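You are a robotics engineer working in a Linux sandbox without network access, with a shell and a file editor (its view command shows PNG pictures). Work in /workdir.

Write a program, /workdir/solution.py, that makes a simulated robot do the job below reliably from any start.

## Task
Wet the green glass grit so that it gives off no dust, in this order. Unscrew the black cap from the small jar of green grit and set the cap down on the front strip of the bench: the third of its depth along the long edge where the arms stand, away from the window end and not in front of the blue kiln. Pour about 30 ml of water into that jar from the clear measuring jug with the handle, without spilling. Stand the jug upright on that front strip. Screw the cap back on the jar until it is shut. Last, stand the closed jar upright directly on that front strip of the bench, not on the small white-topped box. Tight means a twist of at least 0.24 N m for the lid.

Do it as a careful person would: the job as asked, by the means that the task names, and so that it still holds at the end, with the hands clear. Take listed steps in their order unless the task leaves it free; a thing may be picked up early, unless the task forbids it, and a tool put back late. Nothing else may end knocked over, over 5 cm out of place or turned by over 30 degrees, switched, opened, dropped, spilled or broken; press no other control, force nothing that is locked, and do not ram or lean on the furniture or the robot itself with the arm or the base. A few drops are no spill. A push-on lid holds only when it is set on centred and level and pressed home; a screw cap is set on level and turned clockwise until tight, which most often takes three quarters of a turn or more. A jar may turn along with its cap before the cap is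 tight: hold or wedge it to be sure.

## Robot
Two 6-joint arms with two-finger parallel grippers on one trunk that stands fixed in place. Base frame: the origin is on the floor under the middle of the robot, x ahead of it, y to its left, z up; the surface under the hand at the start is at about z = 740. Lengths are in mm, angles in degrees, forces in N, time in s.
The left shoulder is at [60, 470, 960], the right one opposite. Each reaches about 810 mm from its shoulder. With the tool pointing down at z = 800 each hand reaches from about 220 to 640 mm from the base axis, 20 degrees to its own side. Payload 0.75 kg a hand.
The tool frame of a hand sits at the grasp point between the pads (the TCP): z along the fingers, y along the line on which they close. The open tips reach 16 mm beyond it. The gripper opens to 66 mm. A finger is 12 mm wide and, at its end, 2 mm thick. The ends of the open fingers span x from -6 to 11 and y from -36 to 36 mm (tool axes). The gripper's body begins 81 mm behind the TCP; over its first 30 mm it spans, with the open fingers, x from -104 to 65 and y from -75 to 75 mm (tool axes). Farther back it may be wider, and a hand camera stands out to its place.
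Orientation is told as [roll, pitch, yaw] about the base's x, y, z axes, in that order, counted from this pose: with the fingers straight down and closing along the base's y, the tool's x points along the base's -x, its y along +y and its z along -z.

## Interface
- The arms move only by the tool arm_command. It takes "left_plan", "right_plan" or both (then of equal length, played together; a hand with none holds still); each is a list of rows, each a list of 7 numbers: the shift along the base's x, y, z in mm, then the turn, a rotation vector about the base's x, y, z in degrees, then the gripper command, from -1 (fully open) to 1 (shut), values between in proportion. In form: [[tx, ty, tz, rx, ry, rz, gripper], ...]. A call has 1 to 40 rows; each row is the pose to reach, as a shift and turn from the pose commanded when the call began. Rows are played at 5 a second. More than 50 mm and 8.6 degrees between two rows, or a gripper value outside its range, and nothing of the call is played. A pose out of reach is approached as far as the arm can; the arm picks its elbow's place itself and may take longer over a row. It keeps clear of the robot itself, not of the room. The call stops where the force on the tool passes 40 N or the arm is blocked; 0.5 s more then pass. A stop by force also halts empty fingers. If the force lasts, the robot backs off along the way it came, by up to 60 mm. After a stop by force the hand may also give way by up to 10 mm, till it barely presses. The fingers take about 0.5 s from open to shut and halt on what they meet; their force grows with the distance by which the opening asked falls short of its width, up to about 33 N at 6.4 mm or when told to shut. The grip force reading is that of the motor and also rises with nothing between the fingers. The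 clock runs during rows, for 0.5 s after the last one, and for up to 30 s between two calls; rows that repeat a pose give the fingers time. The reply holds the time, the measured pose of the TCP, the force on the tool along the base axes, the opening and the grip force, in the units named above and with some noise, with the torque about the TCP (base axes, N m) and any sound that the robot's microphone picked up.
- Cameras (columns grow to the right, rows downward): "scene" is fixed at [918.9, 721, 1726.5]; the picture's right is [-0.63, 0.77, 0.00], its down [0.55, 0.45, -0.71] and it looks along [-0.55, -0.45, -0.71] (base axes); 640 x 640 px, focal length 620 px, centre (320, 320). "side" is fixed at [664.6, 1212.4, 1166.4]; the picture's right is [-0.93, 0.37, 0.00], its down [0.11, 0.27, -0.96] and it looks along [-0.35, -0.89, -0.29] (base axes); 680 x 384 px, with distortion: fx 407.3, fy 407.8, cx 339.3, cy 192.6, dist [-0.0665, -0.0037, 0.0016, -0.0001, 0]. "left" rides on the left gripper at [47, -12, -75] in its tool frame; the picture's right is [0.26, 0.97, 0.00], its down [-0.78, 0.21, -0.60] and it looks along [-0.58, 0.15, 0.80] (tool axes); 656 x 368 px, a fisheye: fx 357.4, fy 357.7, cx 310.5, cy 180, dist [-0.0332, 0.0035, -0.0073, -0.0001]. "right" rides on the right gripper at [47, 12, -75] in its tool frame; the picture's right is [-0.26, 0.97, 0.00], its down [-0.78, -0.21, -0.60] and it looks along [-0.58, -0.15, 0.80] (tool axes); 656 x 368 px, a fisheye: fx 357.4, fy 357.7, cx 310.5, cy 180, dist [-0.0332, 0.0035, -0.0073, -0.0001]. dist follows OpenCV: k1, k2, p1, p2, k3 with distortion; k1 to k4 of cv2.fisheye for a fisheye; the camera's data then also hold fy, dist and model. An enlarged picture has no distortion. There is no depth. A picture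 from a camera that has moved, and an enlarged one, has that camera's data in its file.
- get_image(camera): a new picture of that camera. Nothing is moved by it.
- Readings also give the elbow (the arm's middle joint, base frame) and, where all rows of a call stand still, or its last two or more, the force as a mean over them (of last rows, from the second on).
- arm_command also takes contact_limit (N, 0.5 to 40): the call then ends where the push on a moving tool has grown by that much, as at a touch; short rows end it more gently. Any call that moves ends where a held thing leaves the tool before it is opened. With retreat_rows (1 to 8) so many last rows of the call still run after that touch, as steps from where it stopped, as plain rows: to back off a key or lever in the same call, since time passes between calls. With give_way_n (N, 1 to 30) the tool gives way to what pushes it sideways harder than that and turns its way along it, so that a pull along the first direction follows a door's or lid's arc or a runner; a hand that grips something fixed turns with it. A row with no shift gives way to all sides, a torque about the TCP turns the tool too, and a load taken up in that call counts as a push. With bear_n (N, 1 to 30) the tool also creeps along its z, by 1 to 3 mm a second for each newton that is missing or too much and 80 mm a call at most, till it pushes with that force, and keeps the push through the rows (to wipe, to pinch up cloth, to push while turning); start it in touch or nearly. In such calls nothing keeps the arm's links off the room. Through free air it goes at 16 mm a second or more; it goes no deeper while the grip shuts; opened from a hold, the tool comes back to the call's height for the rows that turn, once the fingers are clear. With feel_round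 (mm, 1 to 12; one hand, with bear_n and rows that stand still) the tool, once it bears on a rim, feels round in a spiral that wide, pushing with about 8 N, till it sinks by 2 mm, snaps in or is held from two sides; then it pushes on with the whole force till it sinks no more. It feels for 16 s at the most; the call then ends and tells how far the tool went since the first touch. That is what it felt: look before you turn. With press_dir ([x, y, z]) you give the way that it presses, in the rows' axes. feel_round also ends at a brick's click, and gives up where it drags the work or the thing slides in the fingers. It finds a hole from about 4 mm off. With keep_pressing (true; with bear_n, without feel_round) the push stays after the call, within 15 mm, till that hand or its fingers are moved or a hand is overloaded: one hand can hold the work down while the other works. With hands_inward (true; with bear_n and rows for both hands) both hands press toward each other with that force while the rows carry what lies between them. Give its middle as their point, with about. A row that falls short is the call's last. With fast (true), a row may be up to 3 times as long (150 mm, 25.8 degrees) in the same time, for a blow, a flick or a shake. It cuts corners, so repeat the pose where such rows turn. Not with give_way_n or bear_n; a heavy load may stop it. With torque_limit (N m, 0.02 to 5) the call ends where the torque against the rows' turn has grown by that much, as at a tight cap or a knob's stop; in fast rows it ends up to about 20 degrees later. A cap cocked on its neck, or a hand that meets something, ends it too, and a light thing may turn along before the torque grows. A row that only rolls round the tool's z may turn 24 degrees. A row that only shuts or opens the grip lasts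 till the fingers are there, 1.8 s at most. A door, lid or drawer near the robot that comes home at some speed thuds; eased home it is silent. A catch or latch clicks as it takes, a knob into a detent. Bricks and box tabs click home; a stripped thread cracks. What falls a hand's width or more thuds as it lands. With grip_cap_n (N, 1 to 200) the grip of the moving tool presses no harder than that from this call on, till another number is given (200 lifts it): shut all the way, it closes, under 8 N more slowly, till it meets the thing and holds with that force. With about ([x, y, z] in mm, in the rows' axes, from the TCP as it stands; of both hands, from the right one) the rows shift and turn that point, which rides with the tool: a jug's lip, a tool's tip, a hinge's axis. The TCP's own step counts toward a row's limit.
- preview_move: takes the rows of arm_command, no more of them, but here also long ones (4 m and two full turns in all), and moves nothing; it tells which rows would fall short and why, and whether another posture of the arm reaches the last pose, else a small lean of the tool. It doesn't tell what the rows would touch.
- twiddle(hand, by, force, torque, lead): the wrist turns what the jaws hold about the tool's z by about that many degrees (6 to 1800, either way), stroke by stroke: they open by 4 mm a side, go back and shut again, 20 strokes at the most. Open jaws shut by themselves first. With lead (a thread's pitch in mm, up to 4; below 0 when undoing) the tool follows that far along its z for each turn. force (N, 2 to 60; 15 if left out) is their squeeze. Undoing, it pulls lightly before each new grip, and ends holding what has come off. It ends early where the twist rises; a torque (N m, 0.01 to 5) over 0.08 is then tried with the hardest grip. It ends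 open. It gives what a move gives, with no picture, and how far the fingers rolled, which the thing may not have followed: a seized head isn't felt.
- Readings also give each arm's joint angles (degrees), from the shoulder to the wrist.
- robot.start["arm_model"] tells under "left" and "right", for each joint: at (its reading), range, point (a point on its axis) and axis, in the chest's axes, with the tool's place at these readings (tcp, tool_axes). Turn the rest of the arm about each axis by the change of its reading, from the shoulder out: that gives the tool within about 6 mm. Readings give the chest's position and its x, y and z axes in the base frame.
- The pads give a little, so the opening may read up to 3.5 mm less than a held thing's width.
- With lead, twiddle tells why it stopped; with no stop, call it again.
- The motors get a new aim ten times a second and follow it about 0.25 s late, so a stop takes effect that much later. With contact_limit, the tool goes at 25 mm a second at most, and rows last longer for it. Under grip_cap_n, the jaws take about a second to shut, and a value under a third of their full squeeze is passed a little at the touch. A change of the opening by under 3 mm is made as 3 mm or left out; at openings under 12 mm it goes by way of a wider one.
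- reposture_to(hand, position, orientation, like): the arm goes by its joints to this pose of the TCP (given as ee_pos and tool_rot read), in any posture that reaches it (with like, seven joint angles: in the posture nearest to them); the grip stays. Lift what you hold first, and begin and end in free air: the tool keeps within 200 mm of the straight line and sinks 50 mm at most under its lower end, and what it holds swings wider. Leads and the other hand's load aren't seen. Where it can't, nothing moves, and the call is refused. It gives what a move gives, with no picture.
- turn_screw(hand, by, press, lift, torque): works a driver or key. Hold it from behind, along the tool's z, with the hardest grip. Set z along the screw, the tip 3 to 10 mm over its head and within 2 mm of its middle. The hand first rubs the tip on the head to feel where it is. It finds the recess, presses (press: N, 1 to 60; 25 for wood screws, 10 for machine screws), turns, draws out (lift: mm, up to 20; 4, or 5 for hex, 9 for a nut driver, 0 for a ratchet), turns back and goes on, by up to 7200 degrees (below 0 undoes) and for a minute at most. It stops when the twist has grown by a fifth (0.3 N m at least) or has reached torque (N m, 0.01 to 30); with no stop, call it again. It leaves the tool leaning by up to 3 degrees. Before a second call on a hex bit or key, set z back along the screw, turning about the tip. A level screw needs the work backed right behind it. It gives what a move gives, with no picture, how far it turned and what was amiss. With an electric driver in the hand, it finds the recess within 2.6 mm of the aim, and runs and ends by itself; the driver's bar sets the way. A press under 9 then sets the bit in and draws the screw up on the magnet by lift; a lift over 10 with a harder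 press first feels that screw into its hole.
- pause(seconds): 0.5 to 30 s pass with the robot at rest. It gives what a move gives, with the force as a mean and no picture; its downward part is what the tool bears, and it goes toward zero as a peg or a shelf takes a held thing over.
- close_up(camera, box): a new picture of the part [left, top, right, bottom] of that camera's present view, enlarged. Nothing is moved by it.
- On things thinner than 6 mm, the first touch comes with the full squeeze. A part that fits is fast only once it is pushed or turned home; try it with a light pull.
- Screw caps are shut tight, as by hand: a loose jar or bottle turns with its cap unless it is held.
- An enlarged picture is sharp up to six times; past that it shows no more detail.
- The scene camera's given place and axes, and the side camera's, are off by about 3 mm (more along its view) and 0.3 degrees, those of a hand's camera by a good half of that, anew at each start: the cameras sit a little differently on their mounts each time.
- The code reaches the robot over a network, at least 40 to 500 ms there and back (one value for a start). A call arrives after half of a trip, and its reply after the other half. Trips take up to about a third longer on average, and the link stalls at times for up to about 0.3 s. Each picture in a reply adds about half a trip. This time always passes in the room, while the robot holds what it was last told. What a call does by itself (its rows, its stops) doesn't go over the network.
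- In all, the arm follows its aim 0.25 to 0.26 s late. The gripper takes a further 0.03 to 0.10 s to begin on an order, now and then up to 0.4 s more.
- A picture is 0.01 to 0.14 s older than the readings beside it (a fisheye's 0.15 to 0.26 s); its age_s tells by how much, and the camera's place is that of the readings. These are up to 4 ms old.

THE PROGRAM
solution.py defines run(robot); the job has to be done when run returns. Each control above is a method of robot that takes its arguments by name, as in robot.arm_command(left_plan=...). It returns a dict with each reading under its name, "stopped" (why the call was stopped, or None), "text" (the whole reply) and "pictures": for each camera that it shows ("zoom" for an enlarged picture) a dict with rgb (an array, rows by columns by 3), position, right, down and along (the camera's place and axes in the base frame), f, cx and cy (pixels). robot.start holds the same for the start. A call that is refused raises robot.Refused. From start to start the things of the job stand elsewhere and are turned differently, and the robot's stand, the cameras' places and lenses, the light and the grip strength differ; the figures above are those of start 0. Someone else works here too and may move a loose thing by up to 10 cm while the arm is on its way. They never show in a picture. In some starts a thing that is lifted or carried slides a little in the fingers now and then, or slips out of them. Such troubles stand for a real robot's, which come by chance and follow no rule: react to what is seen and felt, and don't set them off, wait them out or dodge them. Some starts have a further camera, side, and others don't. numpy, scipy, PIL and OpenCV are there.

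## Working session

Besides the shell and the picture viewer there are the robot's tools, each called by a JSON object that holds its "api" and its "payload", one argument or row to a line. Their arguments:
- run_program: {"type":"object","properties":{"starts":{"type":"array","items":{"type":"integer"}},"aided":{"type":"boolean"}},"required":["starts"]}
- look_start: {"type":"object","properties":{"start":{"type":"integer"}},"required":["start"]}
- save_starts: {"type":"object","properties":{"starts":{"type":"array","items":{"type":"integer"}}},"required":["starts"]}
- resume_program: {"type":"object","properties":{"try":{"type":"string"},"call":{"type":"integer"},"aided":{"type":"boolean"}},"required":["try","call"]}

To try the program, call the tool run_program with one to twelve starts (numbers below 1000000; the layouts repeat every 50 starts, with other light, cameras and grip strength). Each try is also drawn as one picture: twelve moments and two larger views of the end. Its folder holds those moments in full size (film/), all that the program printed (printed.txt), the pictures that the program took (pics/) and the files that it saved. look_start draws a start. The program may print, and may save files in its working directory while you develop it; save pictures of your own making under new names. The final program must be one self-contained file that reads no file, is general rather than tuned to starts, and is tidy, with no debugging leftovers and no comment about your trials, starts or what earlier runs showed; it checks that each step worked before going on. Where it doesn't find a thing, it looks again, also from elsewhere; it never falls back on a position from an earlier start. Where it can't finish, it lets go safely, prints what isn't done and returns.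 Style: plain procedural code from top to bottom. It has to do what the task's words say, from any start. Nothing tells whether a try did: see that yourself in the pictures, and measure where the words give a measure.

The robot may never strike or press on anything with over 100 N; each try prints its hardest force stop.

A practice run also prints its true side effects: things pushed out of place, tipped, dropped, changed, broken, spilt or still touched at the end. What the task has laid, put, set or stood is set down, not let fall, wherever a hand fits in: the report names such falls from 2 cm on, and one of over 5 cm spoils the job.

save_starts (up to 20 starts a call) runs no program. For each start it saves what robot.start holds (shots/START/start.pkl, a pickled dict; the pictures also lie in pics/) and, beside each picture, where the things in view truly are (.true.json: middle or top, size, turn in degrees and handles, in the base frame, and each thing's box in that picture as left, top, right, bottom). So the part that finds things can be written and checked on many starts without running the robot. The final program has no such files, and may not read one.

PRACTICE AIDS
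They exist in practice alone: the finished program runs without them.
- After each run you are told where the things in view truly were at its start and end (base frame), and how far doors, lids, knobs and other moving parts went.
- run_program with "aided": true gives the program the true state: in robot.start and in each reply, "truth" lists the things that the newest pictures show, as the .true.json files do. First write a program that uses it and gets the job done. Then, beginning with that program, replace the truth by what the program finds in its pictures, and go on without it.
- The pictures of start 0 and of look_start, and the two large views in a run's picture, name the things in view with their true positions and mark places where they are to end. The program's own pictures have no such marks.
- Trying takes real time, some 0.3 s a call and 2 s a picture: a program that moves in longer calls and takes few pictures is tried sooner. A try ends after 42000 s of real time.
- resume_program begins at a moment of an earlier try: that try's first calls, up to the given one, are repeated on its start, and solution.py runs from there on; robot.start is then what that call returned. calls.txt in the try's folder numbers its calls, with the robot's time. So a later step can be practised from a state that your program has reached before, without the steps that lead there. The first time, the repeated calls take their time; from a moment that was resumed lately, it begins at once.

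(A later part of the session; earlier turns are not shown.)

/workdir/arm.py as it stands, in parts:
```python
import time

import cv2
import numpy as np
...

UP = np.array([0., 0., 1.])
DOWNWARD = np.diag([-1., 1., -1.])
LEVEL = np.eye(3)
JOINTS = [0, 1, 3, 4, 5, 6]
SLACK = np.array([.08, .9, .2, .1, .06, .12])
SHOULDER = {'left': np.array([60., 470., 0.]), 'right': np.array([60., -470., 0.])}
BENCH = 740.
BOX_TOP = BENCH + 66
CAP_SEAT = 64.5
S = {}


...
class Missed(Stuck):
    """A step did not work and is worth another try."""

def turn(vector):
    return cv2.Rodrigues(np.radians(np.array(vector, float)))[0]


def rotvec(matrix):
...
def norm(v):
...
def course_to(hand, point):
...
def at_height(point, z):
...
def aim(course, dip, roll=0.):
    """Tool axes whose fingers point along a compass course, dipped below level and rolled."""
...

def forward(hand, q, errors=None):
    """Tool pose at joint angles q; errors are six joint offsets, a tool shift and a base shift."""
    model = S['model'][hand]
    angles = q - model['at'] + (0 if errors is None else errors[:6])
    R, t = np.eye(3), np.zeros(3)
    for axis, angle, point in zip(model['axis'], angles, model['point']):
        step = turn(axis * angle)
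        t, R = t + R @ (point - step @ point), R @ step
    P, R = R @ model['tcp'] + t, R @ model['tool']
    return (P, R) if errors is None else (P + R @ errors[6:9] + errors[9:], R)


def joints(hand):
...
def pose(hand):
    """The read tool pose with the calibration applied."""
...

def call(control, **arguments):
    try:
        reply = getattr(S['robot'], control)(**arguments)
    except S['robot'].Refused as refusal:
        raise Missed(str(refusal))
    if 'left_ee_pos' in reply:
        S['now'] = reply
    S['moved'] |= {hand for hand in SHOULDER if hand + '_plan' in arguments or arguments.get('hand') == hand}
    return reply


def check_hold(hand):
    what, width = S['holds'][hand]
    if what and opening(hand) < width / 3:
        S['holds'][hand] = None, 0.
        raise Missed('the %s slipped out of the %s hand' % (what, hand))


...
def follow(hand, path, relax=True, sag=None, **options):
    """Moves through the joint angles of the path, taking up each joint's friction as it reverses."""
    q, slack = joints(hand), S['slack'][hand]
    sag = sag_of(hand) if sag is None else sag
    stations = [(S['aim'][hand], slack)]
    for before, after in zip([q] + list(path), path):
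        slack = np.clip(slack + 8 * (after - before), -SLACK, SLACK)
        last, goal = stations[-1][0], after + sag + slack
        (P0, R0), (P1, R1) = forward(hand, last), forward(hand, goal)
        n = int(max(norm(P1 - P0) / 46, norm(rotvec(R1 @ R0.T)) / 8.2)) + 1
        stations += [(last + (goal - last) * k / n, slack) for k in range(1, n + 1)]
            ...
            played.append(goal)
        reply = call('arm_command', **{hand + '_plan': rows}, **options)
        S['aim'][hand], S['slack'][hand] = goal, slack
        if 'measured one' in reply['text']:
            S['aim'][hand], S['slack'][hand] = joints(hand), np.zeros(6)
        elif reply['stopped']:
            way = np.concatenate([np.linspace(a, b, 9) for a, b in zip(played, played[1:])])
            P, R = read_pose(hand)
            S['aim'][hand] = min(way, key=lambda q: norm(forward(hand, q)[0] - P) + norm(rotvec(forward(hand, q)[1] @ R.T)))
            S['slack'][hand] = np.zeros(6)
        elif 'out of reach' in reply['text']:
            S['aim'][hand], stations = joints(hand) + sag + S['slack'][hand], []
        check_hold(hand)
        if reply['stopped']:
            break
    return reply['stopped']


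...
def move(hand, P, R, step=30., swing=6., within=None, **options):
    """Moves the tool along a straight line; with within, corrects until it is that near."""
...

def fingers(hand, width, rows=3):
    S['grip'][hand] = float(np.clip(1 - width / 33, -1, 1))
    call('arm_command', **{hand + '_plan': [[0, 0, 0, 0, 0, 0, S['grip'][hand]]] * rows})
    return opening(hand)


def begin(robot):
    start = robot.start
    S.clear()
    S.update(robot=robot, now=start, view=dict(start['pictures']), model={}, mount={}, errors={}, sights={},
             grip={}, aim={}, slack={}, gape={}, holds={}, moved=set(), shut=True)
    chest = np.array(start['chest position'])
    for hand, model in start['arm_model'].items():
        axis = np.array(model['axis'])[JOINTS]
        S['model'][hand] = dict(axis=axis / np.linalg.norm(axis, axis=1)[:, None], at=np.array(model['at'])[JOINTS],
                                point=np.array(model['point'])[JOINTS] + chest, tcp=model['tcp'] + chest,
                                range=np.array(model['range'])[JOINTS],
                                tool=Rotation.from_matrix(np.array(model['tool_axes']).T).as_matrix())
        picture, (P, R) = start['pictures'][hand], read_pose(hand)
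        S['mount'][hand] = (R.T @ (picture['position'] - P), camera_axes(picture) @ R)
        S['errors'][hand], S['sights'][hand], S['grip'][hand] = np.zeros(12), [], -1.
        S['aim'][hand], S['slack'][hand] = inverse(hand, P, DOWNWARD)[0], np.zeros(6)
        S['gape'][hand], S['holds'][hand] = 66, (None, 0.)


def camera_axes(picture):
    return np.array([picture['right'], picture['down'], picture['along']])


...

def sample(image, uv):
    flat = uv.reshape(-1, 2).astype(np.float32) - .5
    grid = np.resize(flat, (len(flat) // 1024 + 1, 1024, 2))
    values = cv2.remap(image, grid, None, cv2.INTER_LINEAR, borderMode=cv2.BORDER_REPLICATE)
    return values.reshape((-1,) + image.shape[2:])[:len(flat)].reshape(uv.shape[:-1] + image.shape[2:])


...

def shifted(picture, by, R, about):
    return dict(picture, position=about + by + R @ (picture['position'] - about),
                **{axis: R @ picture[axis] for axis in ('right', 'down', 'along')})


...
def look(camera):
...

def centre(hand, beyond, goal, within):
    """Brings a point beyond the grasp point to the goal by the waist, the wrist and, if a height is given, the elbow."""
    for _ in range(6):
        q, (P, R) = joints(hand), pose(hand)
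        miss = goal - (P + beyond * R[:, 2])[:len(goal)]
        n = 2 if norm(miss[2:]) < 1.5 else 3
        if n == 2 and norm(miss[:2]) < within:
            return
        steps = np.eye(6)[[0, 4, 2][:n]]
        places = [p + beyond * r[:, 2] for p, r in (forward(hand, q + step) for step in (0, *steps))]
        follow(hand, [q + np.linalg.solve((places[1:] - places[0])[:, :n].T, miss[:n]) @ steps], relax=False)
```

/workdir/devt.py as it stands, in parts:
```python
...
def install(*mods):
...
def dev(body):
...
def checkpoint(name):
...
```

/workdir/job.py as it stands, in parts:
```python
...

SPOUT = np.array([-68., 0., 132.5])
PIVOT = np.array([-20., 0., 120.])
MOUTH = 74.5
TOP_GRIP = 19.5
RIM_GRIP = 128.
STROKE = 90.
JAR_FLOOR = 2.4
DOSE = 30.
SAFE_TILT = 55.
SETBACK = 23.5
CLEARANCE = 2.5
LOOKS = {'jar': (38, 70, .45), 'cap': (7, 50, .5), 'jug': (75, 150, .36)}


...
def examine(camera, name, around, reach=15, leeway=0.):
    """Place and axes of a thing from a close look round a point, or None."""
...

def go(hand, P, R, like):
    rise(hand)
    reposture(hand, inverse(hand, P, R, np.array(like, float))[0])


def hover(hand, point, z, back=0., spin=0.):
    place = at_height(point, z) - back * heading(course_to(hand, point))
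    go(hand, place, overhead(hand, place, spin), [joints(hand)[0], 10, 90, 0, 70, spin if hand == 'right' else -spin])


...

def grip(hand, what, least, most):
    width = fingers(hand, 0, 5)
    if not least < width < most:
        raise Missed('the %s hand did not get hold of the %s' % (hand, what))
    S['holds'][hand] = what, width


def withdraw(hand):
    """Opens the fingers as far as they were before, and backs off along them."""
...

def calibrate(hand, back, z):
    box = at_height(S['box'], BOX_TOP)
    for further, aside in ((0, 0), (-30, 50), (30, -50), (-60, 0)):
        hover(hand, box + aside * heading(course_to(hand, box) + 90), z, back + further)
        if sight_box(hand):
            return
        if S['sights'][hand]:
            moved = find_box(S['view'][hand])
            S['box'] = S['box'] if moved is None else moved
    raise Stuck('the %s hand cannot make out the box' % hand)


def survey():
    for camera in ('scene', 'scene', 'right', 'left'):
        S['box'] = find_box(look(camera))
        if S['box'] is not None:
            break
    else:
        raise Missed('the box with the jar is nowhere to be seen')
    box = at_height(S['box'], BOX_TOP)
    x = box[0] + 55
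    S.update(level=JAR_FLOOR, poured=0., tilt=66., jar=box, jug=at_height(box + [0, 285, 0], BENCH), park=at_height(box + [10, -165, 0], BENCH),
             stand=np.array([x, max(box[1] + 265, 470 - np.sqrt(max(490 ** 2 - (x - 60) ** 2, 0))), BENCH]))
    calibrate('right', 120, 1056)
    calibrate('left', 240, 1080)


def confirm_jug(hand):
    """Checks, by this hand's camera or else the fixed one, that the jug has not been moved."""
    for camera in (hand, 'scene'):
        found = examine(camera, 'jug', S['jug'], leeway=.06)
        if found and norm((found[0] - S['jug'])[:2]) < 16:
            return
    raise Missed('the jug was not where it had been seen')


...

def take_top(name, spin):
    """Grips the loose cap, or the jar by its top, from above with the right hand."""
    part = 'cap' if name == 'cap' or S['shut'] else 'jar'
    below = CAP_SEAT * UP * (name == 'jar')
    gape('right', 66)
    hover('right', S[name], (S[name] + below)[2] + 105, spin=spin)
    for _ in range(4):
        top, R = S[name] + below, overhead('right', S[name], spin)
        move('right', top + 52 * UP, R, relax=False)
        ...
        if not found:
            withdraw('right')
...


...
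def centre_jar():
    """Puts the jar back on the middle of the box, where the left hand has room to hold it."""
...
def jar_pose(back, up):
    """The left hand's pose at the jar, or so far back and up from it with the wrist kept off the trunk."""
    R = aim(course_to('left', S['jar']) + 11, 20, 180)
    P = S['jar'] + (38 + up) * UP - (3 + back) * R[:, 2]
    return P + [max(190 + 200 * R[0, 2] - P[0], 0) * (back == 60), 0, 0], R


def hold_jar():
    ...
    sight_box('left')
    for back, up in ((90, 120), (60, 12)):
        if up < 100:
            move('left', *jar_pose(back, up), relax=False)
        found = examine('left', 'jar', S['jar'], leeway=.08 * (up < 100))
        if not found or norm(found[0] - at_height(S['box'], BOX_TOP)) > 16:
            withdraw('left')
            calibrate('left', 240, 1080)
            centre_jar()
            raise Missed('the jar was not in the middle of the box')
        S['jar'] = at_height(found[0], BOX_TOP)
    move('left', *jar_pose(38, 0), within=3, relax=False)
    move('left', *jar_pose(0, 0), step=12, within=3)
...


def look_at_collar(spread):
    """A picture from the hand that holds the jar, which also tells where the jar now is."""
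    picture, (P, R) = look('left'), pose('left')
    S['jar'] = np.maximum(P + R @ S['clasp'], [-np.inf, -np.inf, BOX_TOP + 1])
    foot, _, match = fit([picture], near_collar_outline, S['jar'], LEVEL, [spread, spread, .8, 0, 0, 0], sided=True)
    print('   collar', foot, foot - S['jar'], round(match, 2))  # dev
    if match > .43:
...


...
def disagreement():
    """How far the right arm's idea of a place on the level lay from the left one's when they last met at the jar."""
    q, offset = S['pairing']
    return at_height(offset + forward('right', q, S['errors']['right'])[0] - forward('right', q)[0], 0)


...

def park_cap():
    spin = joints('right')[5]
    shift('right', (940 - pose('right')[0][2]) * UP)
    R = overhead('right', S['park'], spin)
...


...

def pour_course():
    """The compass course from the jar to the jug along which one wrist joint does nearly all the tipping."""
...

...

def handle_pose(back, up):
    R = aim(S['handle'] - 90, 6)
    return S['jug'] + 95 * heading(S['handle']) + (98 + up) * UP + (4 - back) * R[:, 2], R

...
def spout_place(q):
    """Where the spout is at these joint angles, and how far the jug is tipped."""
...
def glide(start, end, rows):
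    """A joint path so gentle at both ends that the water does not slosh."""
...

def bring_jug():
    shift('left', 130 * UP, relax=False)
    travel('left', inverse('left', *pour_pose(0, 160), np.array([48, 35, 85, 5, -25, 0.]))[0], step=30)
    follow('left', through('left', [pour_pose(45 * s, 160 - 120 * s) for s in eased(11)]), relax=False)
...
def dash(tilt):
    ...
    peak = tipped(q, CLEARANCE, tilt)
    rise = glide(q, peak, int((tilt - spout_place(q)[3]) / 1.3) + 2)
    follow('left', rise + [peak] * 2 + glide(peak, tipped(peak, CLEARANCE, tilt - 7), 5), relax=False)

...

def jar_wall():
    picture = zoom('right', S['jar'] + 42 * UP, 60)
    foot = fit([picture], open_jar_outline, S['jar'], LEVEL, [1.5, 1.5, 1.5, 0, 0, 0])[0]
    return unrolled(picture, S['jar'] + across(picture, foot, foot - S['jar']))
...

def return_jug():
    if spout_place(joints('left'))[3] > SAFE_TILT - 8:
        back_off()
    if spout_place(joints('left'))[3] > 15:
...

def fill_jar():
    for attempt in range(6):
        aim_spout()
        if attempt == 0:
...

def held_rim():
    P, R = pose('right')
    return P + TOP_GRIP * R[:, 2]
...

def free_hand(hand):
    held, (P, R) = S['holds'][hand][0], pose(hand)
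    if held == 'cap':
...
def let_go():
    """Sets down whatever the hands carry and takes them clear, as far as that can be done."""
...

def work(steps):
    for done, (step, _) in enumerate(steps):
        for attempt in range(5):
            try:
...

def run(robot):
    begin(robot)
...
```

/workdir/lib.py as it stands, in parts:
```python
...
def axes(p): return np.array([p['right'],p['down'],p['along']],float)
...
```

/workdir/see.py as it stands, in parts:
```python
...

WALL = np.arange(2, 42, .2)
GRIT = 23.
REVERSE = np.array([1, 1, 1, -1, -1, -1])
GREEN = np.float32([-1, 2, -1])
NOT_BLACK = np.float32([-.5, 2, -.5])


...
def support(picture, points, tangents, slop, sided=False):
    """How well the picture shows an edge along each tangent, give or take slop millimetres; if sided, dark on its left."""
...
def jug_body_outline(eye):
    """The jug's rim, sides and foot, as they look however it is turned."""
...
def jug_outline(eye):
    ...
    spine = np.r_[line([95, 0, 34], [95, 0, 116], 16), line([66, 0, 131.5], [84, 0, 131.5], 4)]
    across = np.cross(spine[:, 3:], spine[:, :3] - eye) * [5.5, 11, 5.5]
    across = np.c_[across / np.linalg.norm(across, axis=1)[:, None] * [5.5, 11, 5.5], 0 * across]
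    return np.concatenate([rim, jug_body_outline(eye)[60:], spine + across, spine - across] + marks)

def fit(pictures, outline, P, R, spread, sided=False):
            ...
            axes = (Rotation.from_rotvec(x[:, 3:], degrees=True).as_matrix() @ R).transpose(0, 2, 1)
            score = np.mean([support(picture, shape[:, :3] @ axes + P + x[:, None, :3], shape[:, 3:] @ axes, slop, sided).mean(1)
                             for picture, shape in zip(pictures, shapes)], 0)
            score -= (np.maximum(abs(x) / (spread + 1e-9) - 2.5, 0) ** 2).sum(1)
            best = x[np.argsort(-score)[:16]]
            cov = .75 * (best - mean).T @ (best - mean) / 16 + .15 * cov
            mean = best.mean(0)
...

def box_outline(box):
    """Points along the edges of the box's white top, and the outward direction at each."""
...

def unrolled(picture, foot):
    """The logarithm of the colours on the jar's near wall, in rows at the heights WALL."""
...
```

```bash
cd /workdir; cp arm.py arm_036.py; cp see.py see_036.py; python3 - <<'E'
def edit(path, pairs):
    s=open(path).read()
    for a,b in pairs:
        assert s.count(a)==1,(path,s.count(a),a)
        s=s.replace(a,b)
    open(path,'w').write(s)

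edit('arm.py',[
('''import time

import cv2''','''"""Wets the green grit: uncaps the small jar, pours 30 ml into it from the jug and screws the cap back on.

The left hand steadies the jar and handles the jug; the right hand handles the cap and watches the pouring.
Both arms are calibrated against the white top of the box that the jar stands on.
Lengths are in mm, angles in degrees. A pose is a position P with a matrix R whose columns are its axes.
"""
import time

import cv2'''),
('''UP = np.array([0., 0., 1.])
DOWNWARD = np.diag([-1., 1., -1.])
LEVEL = np.eye(3)
JOINTS = [0, 1, 3, 4, 5, 6]
SLACK = np.array([.08, .9, .2, .1, .06, .12])
SHOULDER = {'left': np.array([60., 470., 0.]), 'right': np.array([60., -470., 0.])}
BENCH = 740.
BOX_TOP = BENCH + 66
CAP_SEAT = 64.5
S = {}
''','''UP = np.array([0., 0., 1.])
LEVEL = np.eye(3)
DOWNWARD = np.diag([-1., 1., -1.])             # tool axes with the fingers straight down
JOINTS = [0, 1, 3, 4, 5, 6]                    # waist, shoulder, elbow, forearm roll, wrist pitch, wrist roll
SLACK = np.array([.08, .9, .2, .1, .06, .12])  # how far friction holds each joint back
SHOULDER = {'left': np.array([60., 470., 0.]), 'right': np.array([60., -470., 0.])}
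BENCH = 740.
BOX_TOP = BENCH + 66
S = {}                                         # all that is known about the arms and the things
'''),
('''def turn(vector):''','''# ---- Geometry ----

def turn(vector):'''),
('''def forward(hand, q, errors=None):''','''# ---- Arms ----

def forward(hand, q, errors=None):'''),
('''def call(control, **arguments):
''','''def call(control, **arguments):
    """Uses a control and keeps its readings."""
'''),
('''def check_hold(hand):
    what''','''def check_hold(hand):
    """Notices when the fingers have closed on nothing."""
    what'''),
('''    """Moves through the joint angles of the path, taking up each joint's friction as it reverses."""
''','''    """Moves through the joint angles of the path, taking up each joint's friction; returns why it stopped, if it did."""
'''),
('''            S['aim'][hand] = min(way, key=lambda q: norm(forward(hand, q)[0] - P) + norm(rotvec(forward(hand, q)[1] @ R.T)))
            S['slack'][hand] = np.zeros(6)
''','''            misses = [norm(p - P) + norm(rotvec(r @ R.T)) for p, r in (forward(hand, q) for q in way)]
            S['aim'][hand], S['slack'][hand] = way[np.argmin(misses)], np.zeros(6)
'''),
('''def fingers(hand, width, rows=3):
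''','''def centre(hand, beyond, goal, within):
    """Brings a point beyond the grasp point to the goal by the waist, the wrist and, if a height is given, the elbow."""
    for _ in range(6):
        q, (P, R) = joints(hand), pose(hand)
        miss = goal - (P + beyond * R[:, 2])[:len(goal)]
        n = 2 if norm(miss[2:]) < 1.5 else 3
        if n == 2 and norm(miss[:2]) < within:
            return
        steps = np.eye(6)[[0, 4, 2][:n]]
        places = [p + beyond * r[:, 2] for p, r in (forward(hand, q + step) for step in (0, *steps))]
        follow(hand, [q + np.linalg.solve((places[1:] - places[0])[:, :n].T, miss[:n]) @ steps], relax=False)


def fingers(hand, width, rows=3):
'''),
('''def begin(robot):
''','''def begin(robot):
    """Takes the arms' models and the cameras' mounts from the start."""
'''),
('''def camera_axes(picture):''','''# ---- Cameras ----

def camera_axes(picture):'''),
('''def sample(image, uv):
''','''def sample(image, uv):
    """The image's values at any array of pixel places."""
'''),
('''def shifted(picture, by, R, about):
''','''def shifted(picture, by, R, about):
    """The picture with its camera shifted, and turned about a point."""
'''),
])
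s=open('arm.py').read(); i=s.rindex('\n\ndef centre('); open('arm.py','w').write(s[:i])

edit('see.py',[
('''WALL = np.arange(2, 42, .2)
GRIT = 23.
REVERSE = np.array([1, 1, 1, -1, -1, -1])
GREEN = np.float32([-1, 2, -1])
NOT_BLACK = np.float32([-.5, 2, -.5])
''','''
# ---- Finding things by their outlines: rows of a point and a tangent, as seen from an eye in the thing's own frame ----

REVERSE = np.array([1, 1, 1, -1, -1, -1])
NOT_BLACK = np.float32([-.5, 2, -.5])
CAP_SEAT = 64.5  # height of the tight cap's lower rim over the jar's foot
'''),
('''def box_outline(box):''','''# ---- The box, and calibration against it ----

def box_outline(box):'''),
('''def unrolled(picture, foot):''','''# ---- Water level and the cap's seat ----

WALL = np.arange(2, 42, .2)  # heights at which the jar's wall is read
GRIT = 23.                   # height of the grit
GREEN = np.float32([-1, 2, -1])


def unrolled(picture, foot):'''),
('''            score = np.mean([support(picture, shape[:, :3] @ axes + P + x[:, None, :3], shape[:, 3:] @ axes, slop, sided).mean(1)
                             for picture, shape in zip(pictures, shapes)], 0)
''','''            score = np.mean([support(picture, shape[:, :3] @ axes + P + x[:, None, :3], shape[:, 3:] @ axes, slop, sided)
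                             for picture, shape in zip(pictures, shapes)], 0).mean(1) if 0 else np.mean(
                [support(picture, shape[:, :3] @ axes + P + x[:, None, :3], shape[:, 3:] @ axes, slop, sided).mean(1)
                 for picture, shape in zip(pictures, shapes)], 0)
'''),
])
s=open('see.py').read()
a=s.index("            score = np.mean([support(picture, shape[:, :3] @ axes"); b=s.index("            score -= (np.maximum")
s=s[:a]+'''            places = P + x[:, None, :3]
            score = np.mean([support(picture, shape[:, :3] @ axes + places, shape[:, 3:] @ axes, slop, sided).mean(1)
                             for picture, shape in zip(pictures, shapes)], 0)
'''+s[b:]
s=s.replace('''    across = np.cross(spine[:, 3:], spine[:, :3] - eye) * [5.5, 11, 5.5]
    across = np.c_[across / np.linalg.norm(across, axis=1)[:, None] * [5.5, 11, 5.5], 0 * across]
    return np.concatenate([rim, jug_body_outline(eye)[60:], spine + across, spine - across] + marks)''','''    edge = np.cross(spine[:, 3:], spine[:, :3] - eye) * [5.5, 11, 5.5]
    edge = np.c_[edge / np.linalg.norm(edge, axis=1)[:, None] * [5.5, 11, 5.5], 0 * edge]
    return np.concatenate([rim, jug_body_outline(eye)[60:], spine + edge, spine - edge] + marks)''')
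open('see.py','w').write(s)

edit('job.py',[
('''SPOUT = np.array([-68., 0., 132.5])
PIVOT = np.array([-20., 0., 120.])
MOUTH = 74.5
TOP_GRIP = 19.5
RIM_GRIP = 128.
STROKE = 90.
JAR_FLOOR = 2.4
DOSE = 30.
SAFE_TILT = 55.
SETBACK = 23.5
CLEARANCE = 2.5
LOOKS = {'jar': (38, 70, .45), 'cap': (7, 50, .5), 'jug': (75, 150, .36)}
''','''
# ---- Looking for things, taking them and setting them down ----

LOOKS = {'jar': (38, 70, .45), 'cap': (7, 50, .5), 'jug': (75, 150, .36)}  # middle height, radius to view, least match
JAR_FLOOR = 2.4   # height of the jar's inner floor
MOUTH = 74.5      # height of the jar's rim
TOP_GRIP = 19.5   # height of the grasp point over the cap's lower rim
RIM_GRIP = 128.   # height of the grasp point on the jug's wall
STROKE = 90.      # turn of the cap in one grip
'''),
('''def go(hand, P, R, like):
''','''def go(hand, P, R, like):
    """Goes over everything to a pose, in the posture nearest to the given joint angles."""
'''),
('''def hover(hand, point, z, back=0., spin=0.):
''','''def hover(hand, point, z, back=0., spin=0.):
    """Goes to a height over the point, or so far short of it, with the fingers down."""
'''),
('''def grip(hand, what, least, most):
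''','''def grip(hand, what, least, most):
    """Shuts the fingers and checks by their opening that they hold the thing."""
'''),
('''def calibrate(hand, back, z):
''','''def calibrate(hand, back, z):
    """Sights the box from above, from other viewpoints too, until the arm is calibrated."""
'''),
('''def survey():
''','''def survey():
    """Finds the box with the jar, chooses free places on the front strip beside it and calibrates both arms."""
'''),
('''    S.update(level=JAR_FLOOR, poured=0., tilt=66., jar=box, jug=at_height(box + [0, 285, 0], BENCH), park=at_height(box + [10, -165, 0], BENCH),
             stand=np.array([x, max(box[1] + 265, 470 - np.sqrt(max(490 ** 2 - (x - 60) ** 2, 0))), BENCH]))
''','''    y = max(box[1] + 265, SHOULDER['left'][1] - np.sqrt(max(490 ** 2 - (x - SHOULDER['left'][0]) ** 2, 0)))
    S.update(stand=np.array([x, y, BENCH]), park=at_height(box + [10, -165, 0], BENCH),
             jar=box, jug=at_height(box + [0, 285, 0], BENCH), level=JAR_FLOOR, poured=0., tilt=66.)
'''),
('''def confirm_jug(hand):''','''# ---- Making the jug ready ----

def confirm_jug(hand):'''),
('''def take_top(name, spin):''','''# ---- Opening the jar ----

def take_top(name, spin):'''),
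('''    """The left hand's pose at the jar, or so far back and up from it with the wrist kept off the trunk."""
    R = aim(course_to('left', S['jar']) + 11, 20, 180)
    P = S['jar'] + (38 + up) * UP - (3 + back) * R[:, 2]
    return P + [max(190 + 200 * R[0, 2] - P[0], 0) * (back == 60), 0, 0], R
''','''    """The left hand's pose at the jar, or so far back and up from it."""
    R = aim(course_to('left', S['jar']) + 11, 20, 180)
    return S['jar'] + (38 + up) * UP - (3 + back) * R[:, 2], R


def confirm_jar(leeway):
    """Checks by the left hand's camera that the jar stands on the middle of the box, and puts it there if not."""
    found = examine('left', 'jar', S['jar'], leeway=leeway)
    if not found or norm(found[0] - at_height(S['box'], BOX_TOP)) > 16:
        withdraw('left')
        calibrate('left', 240, 1080)
        centre_jar()
        raise Missed('the jar was not in the middle of the box')
    S['jar'] = at_height(found[0], BOX_TOP)
'''),
('''    for back, up in ((90, 120), (60, 12)):
        if up < 100:
            move('left', *jar_pose(back, up), relax=False)
        found = examine('left', 'jar', S['jar'], leeway=.08 * (up < 100))
        if not found or norm(found[0] - at_height(S['box'], BOX_TOP)) > 16:
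            withdraw('left')
            calibrate('left', 240, 1080)
            centre_jar()
            raise Missed('the jar was not in the middle of the box')
        S['jar'] = at_height(found[0], BOX_TOP)
''','''    confirm_jar(0)
    P, R = jar_pose(60, 12)
    P[0] = max(P[0], 190 + 200 * R[0, 2])  # keeps the wrist off the trunk
    move('left', P, R, relax=False)
    confirm_jar(.08)
'''),
('''    """A picture from the hand that holds the jar, which also tells where the jar now is."""
    picture, (P, R) = look('left'), pose('left')
    S['jar'] = np.maximum(P + R @ S['clasp'], [-np.inf, -np.inf, BOX_TOP + 1])
''','''    """A picture from the hand that holds the jar, which also tells where the jar now is."""
    picture, (P, R) = look('left'), pose('left')
    S['jar'] = P + R @ S['clasp']
    S['jar'][2] = max(S['jar'][2], BOX_TOP + 1)  # the fingers may slide down the standing jar
'''),
('''    q, offset = S['pairing']
''','''    if 'pairing' not in S:
        return np.zeros(3)
    q, offset = S['pairing']
'''),
('''def park_cap():
''','''def park_cap():
    """Sets the held cap down on the front strip."""
'''),
('''def pour_course():''','''# ---- Pouring ----

DOSE = 30.                            # ml
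SPOUT = np.array([-68., 0., 132.5])   # the underside of the spout, in the jug's frame
PIVOT = np.array([-20., 0., 120.])    # the point of the jug that its pictures fix best
SETBACK = 23.5                        # from the jar's axis to the spout's underside
CLEARANCE = 2.5                       # from the jar's rim up to the spout's underside
SAFE_TILT = 55.                       # the water stays well short of the lip


def pour_course():'''),
('''def handle_pose(back, up):
''','''def handle_pose(back, up):
    """The left hand's pose at the jug's handle, or so far back and up from it."""
'''),
('''def bring_jug():
''','''def bring_jug():
    """Carries the jug to the jar and tips it until its spout hangs over the rim."""
'''),
('''    rise = glide(q, peak, int((tilt - spout_place(q)[3]) / 1.3) + 2)
    follow('left', rise + [peak] * 2''','''    tipping = glide(q, peak, int((tilt - spout_place(q)[3]) / 1.3) + 2)
    follow('left', tipping + [peak] * 2'''),
('''def jar_wall():
''','''def jar_wall():
    """A new picture of the jar's near wall, unrolled."""
'''),
('''def return_jug():
''','''def return_jug():
    """Rights the jug and sets it down where it was taken."""
'''),
('''def fill_jar():
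''','''def fill_jar():
    """Pours the dose, aiming anew whenever the jug has shifted in the fingers."""
'''),
('''def held_rim():
''','''# ---- Shutting the jar ----

def held_rim():
    """The middle of the held cap's lower rim."""
'''),
('''def free_hand(hand):
''','''# ---- The job ----

def free_hand(hand):
'''),
('''def work(steps):
''','''def work(steps):
    """Takes the steps in order; after a miss it lets go and tries the step again."""
'''),
])
E
cat > build.py <<'E'
import re
parts=[]
for f in ('arm.py','see.py','job.py'):
    lines=[l for l in open(f).read().split('\n') if not l.endswith('# dev') and not re.match(r'from (arm|see) import \*',l)]
    parts.append('\n'.join(lines).strip('\n'))
s='\n\n\n'.join(parts)+'\n'
open('final.py','w').write(s)
compile(s,'final.py','exec')
print(len(s.split('\n')),'lines; long:',[(i+1,len(l)) for i,l in enumerate(s.split('\n')) if len(l)>124])
E
python3 build.py; python3 -m pyflakes final.py 2>&1 | head; grep -n "dev\b\|checkpoint\|print" final.py
```

```text
1461 lines; long: [(522, 125), (658, 125), (842, 126)]
python3.13: No module named pyflakes
1431:                print('While letting go: %s.' % trouble)
1453:                    print('Stopped: %s. Not done: %s.' % (trouble, '; '.join(words for _, words in steps[done:])))
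1455:    print('Done: about %.0f ml of water are in the jar, and it is shut.' % S['poured'])
```

```bash
cd /workdir; python3 - <<'E'
s=open('job.py').read()
a=s.index('def work(steps):'); b=s.index('def run(robot):')
s=s[:a]+'''def work(steps):
    """Takes the steps in order; after a miss it lets go and tries the step again."""
    for done, (step, words) in enumerate(steps):
        for attempt in range(5):
            try:
                step()
                checkpoint(step.__name__)  # dev
                break
            except Stuck as trouble:
                print('TROUBLE', step.__name__, trouble)  # dev
                print('While %s: %s.' % (words, trouble))
                let_go()
                if attempt == 4 or not isinstance(trouble, Missed):
                    print('Stopped. Not done: %s.' % '; '.join(words for _, words in steps[done:]))
                    return
    print('Done: about %.0f ml of water are in the jar, and it is shut.' % S['poured'])


'''+s[b:]
open('job.py','w').write(s)
E
python3 build.py; for n in 522 658 842; do sed -n ${n}p final.py; done
cat > wrap_full.py <<'E'
import sys,os; sys.path.insert(0,'/workdir')
import arm, see, job, devt
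def run(robot):
    arm.begin(robot); devt.install(see,job); devt.dev(lambda: job.work(job.STEPS))
E
cp wrap_full.py solution.py; df -h /workdir | tail -1; du -sh runs
```

```text
1462 lines; long: [(522, 125), (658, 125), (842, 126)]
        found = [fit([picture], outline, P, LEVEL, [2, 2, 1.5, 0, 0, 0]) for P in scan(picture, outline, around, reach, 2.5)]
    """The height of the water: grit pales under it, most of all at its edge, and over the grit it shows as a bright band."""
                A, B = (P + 58 * heading(a + side) + RIM_GRIP * UP for P, a in ((foot, handle), (S['stand'], handle + swing)))
/dev/vda        252G   22G   61G  27% /
20G	runs
```

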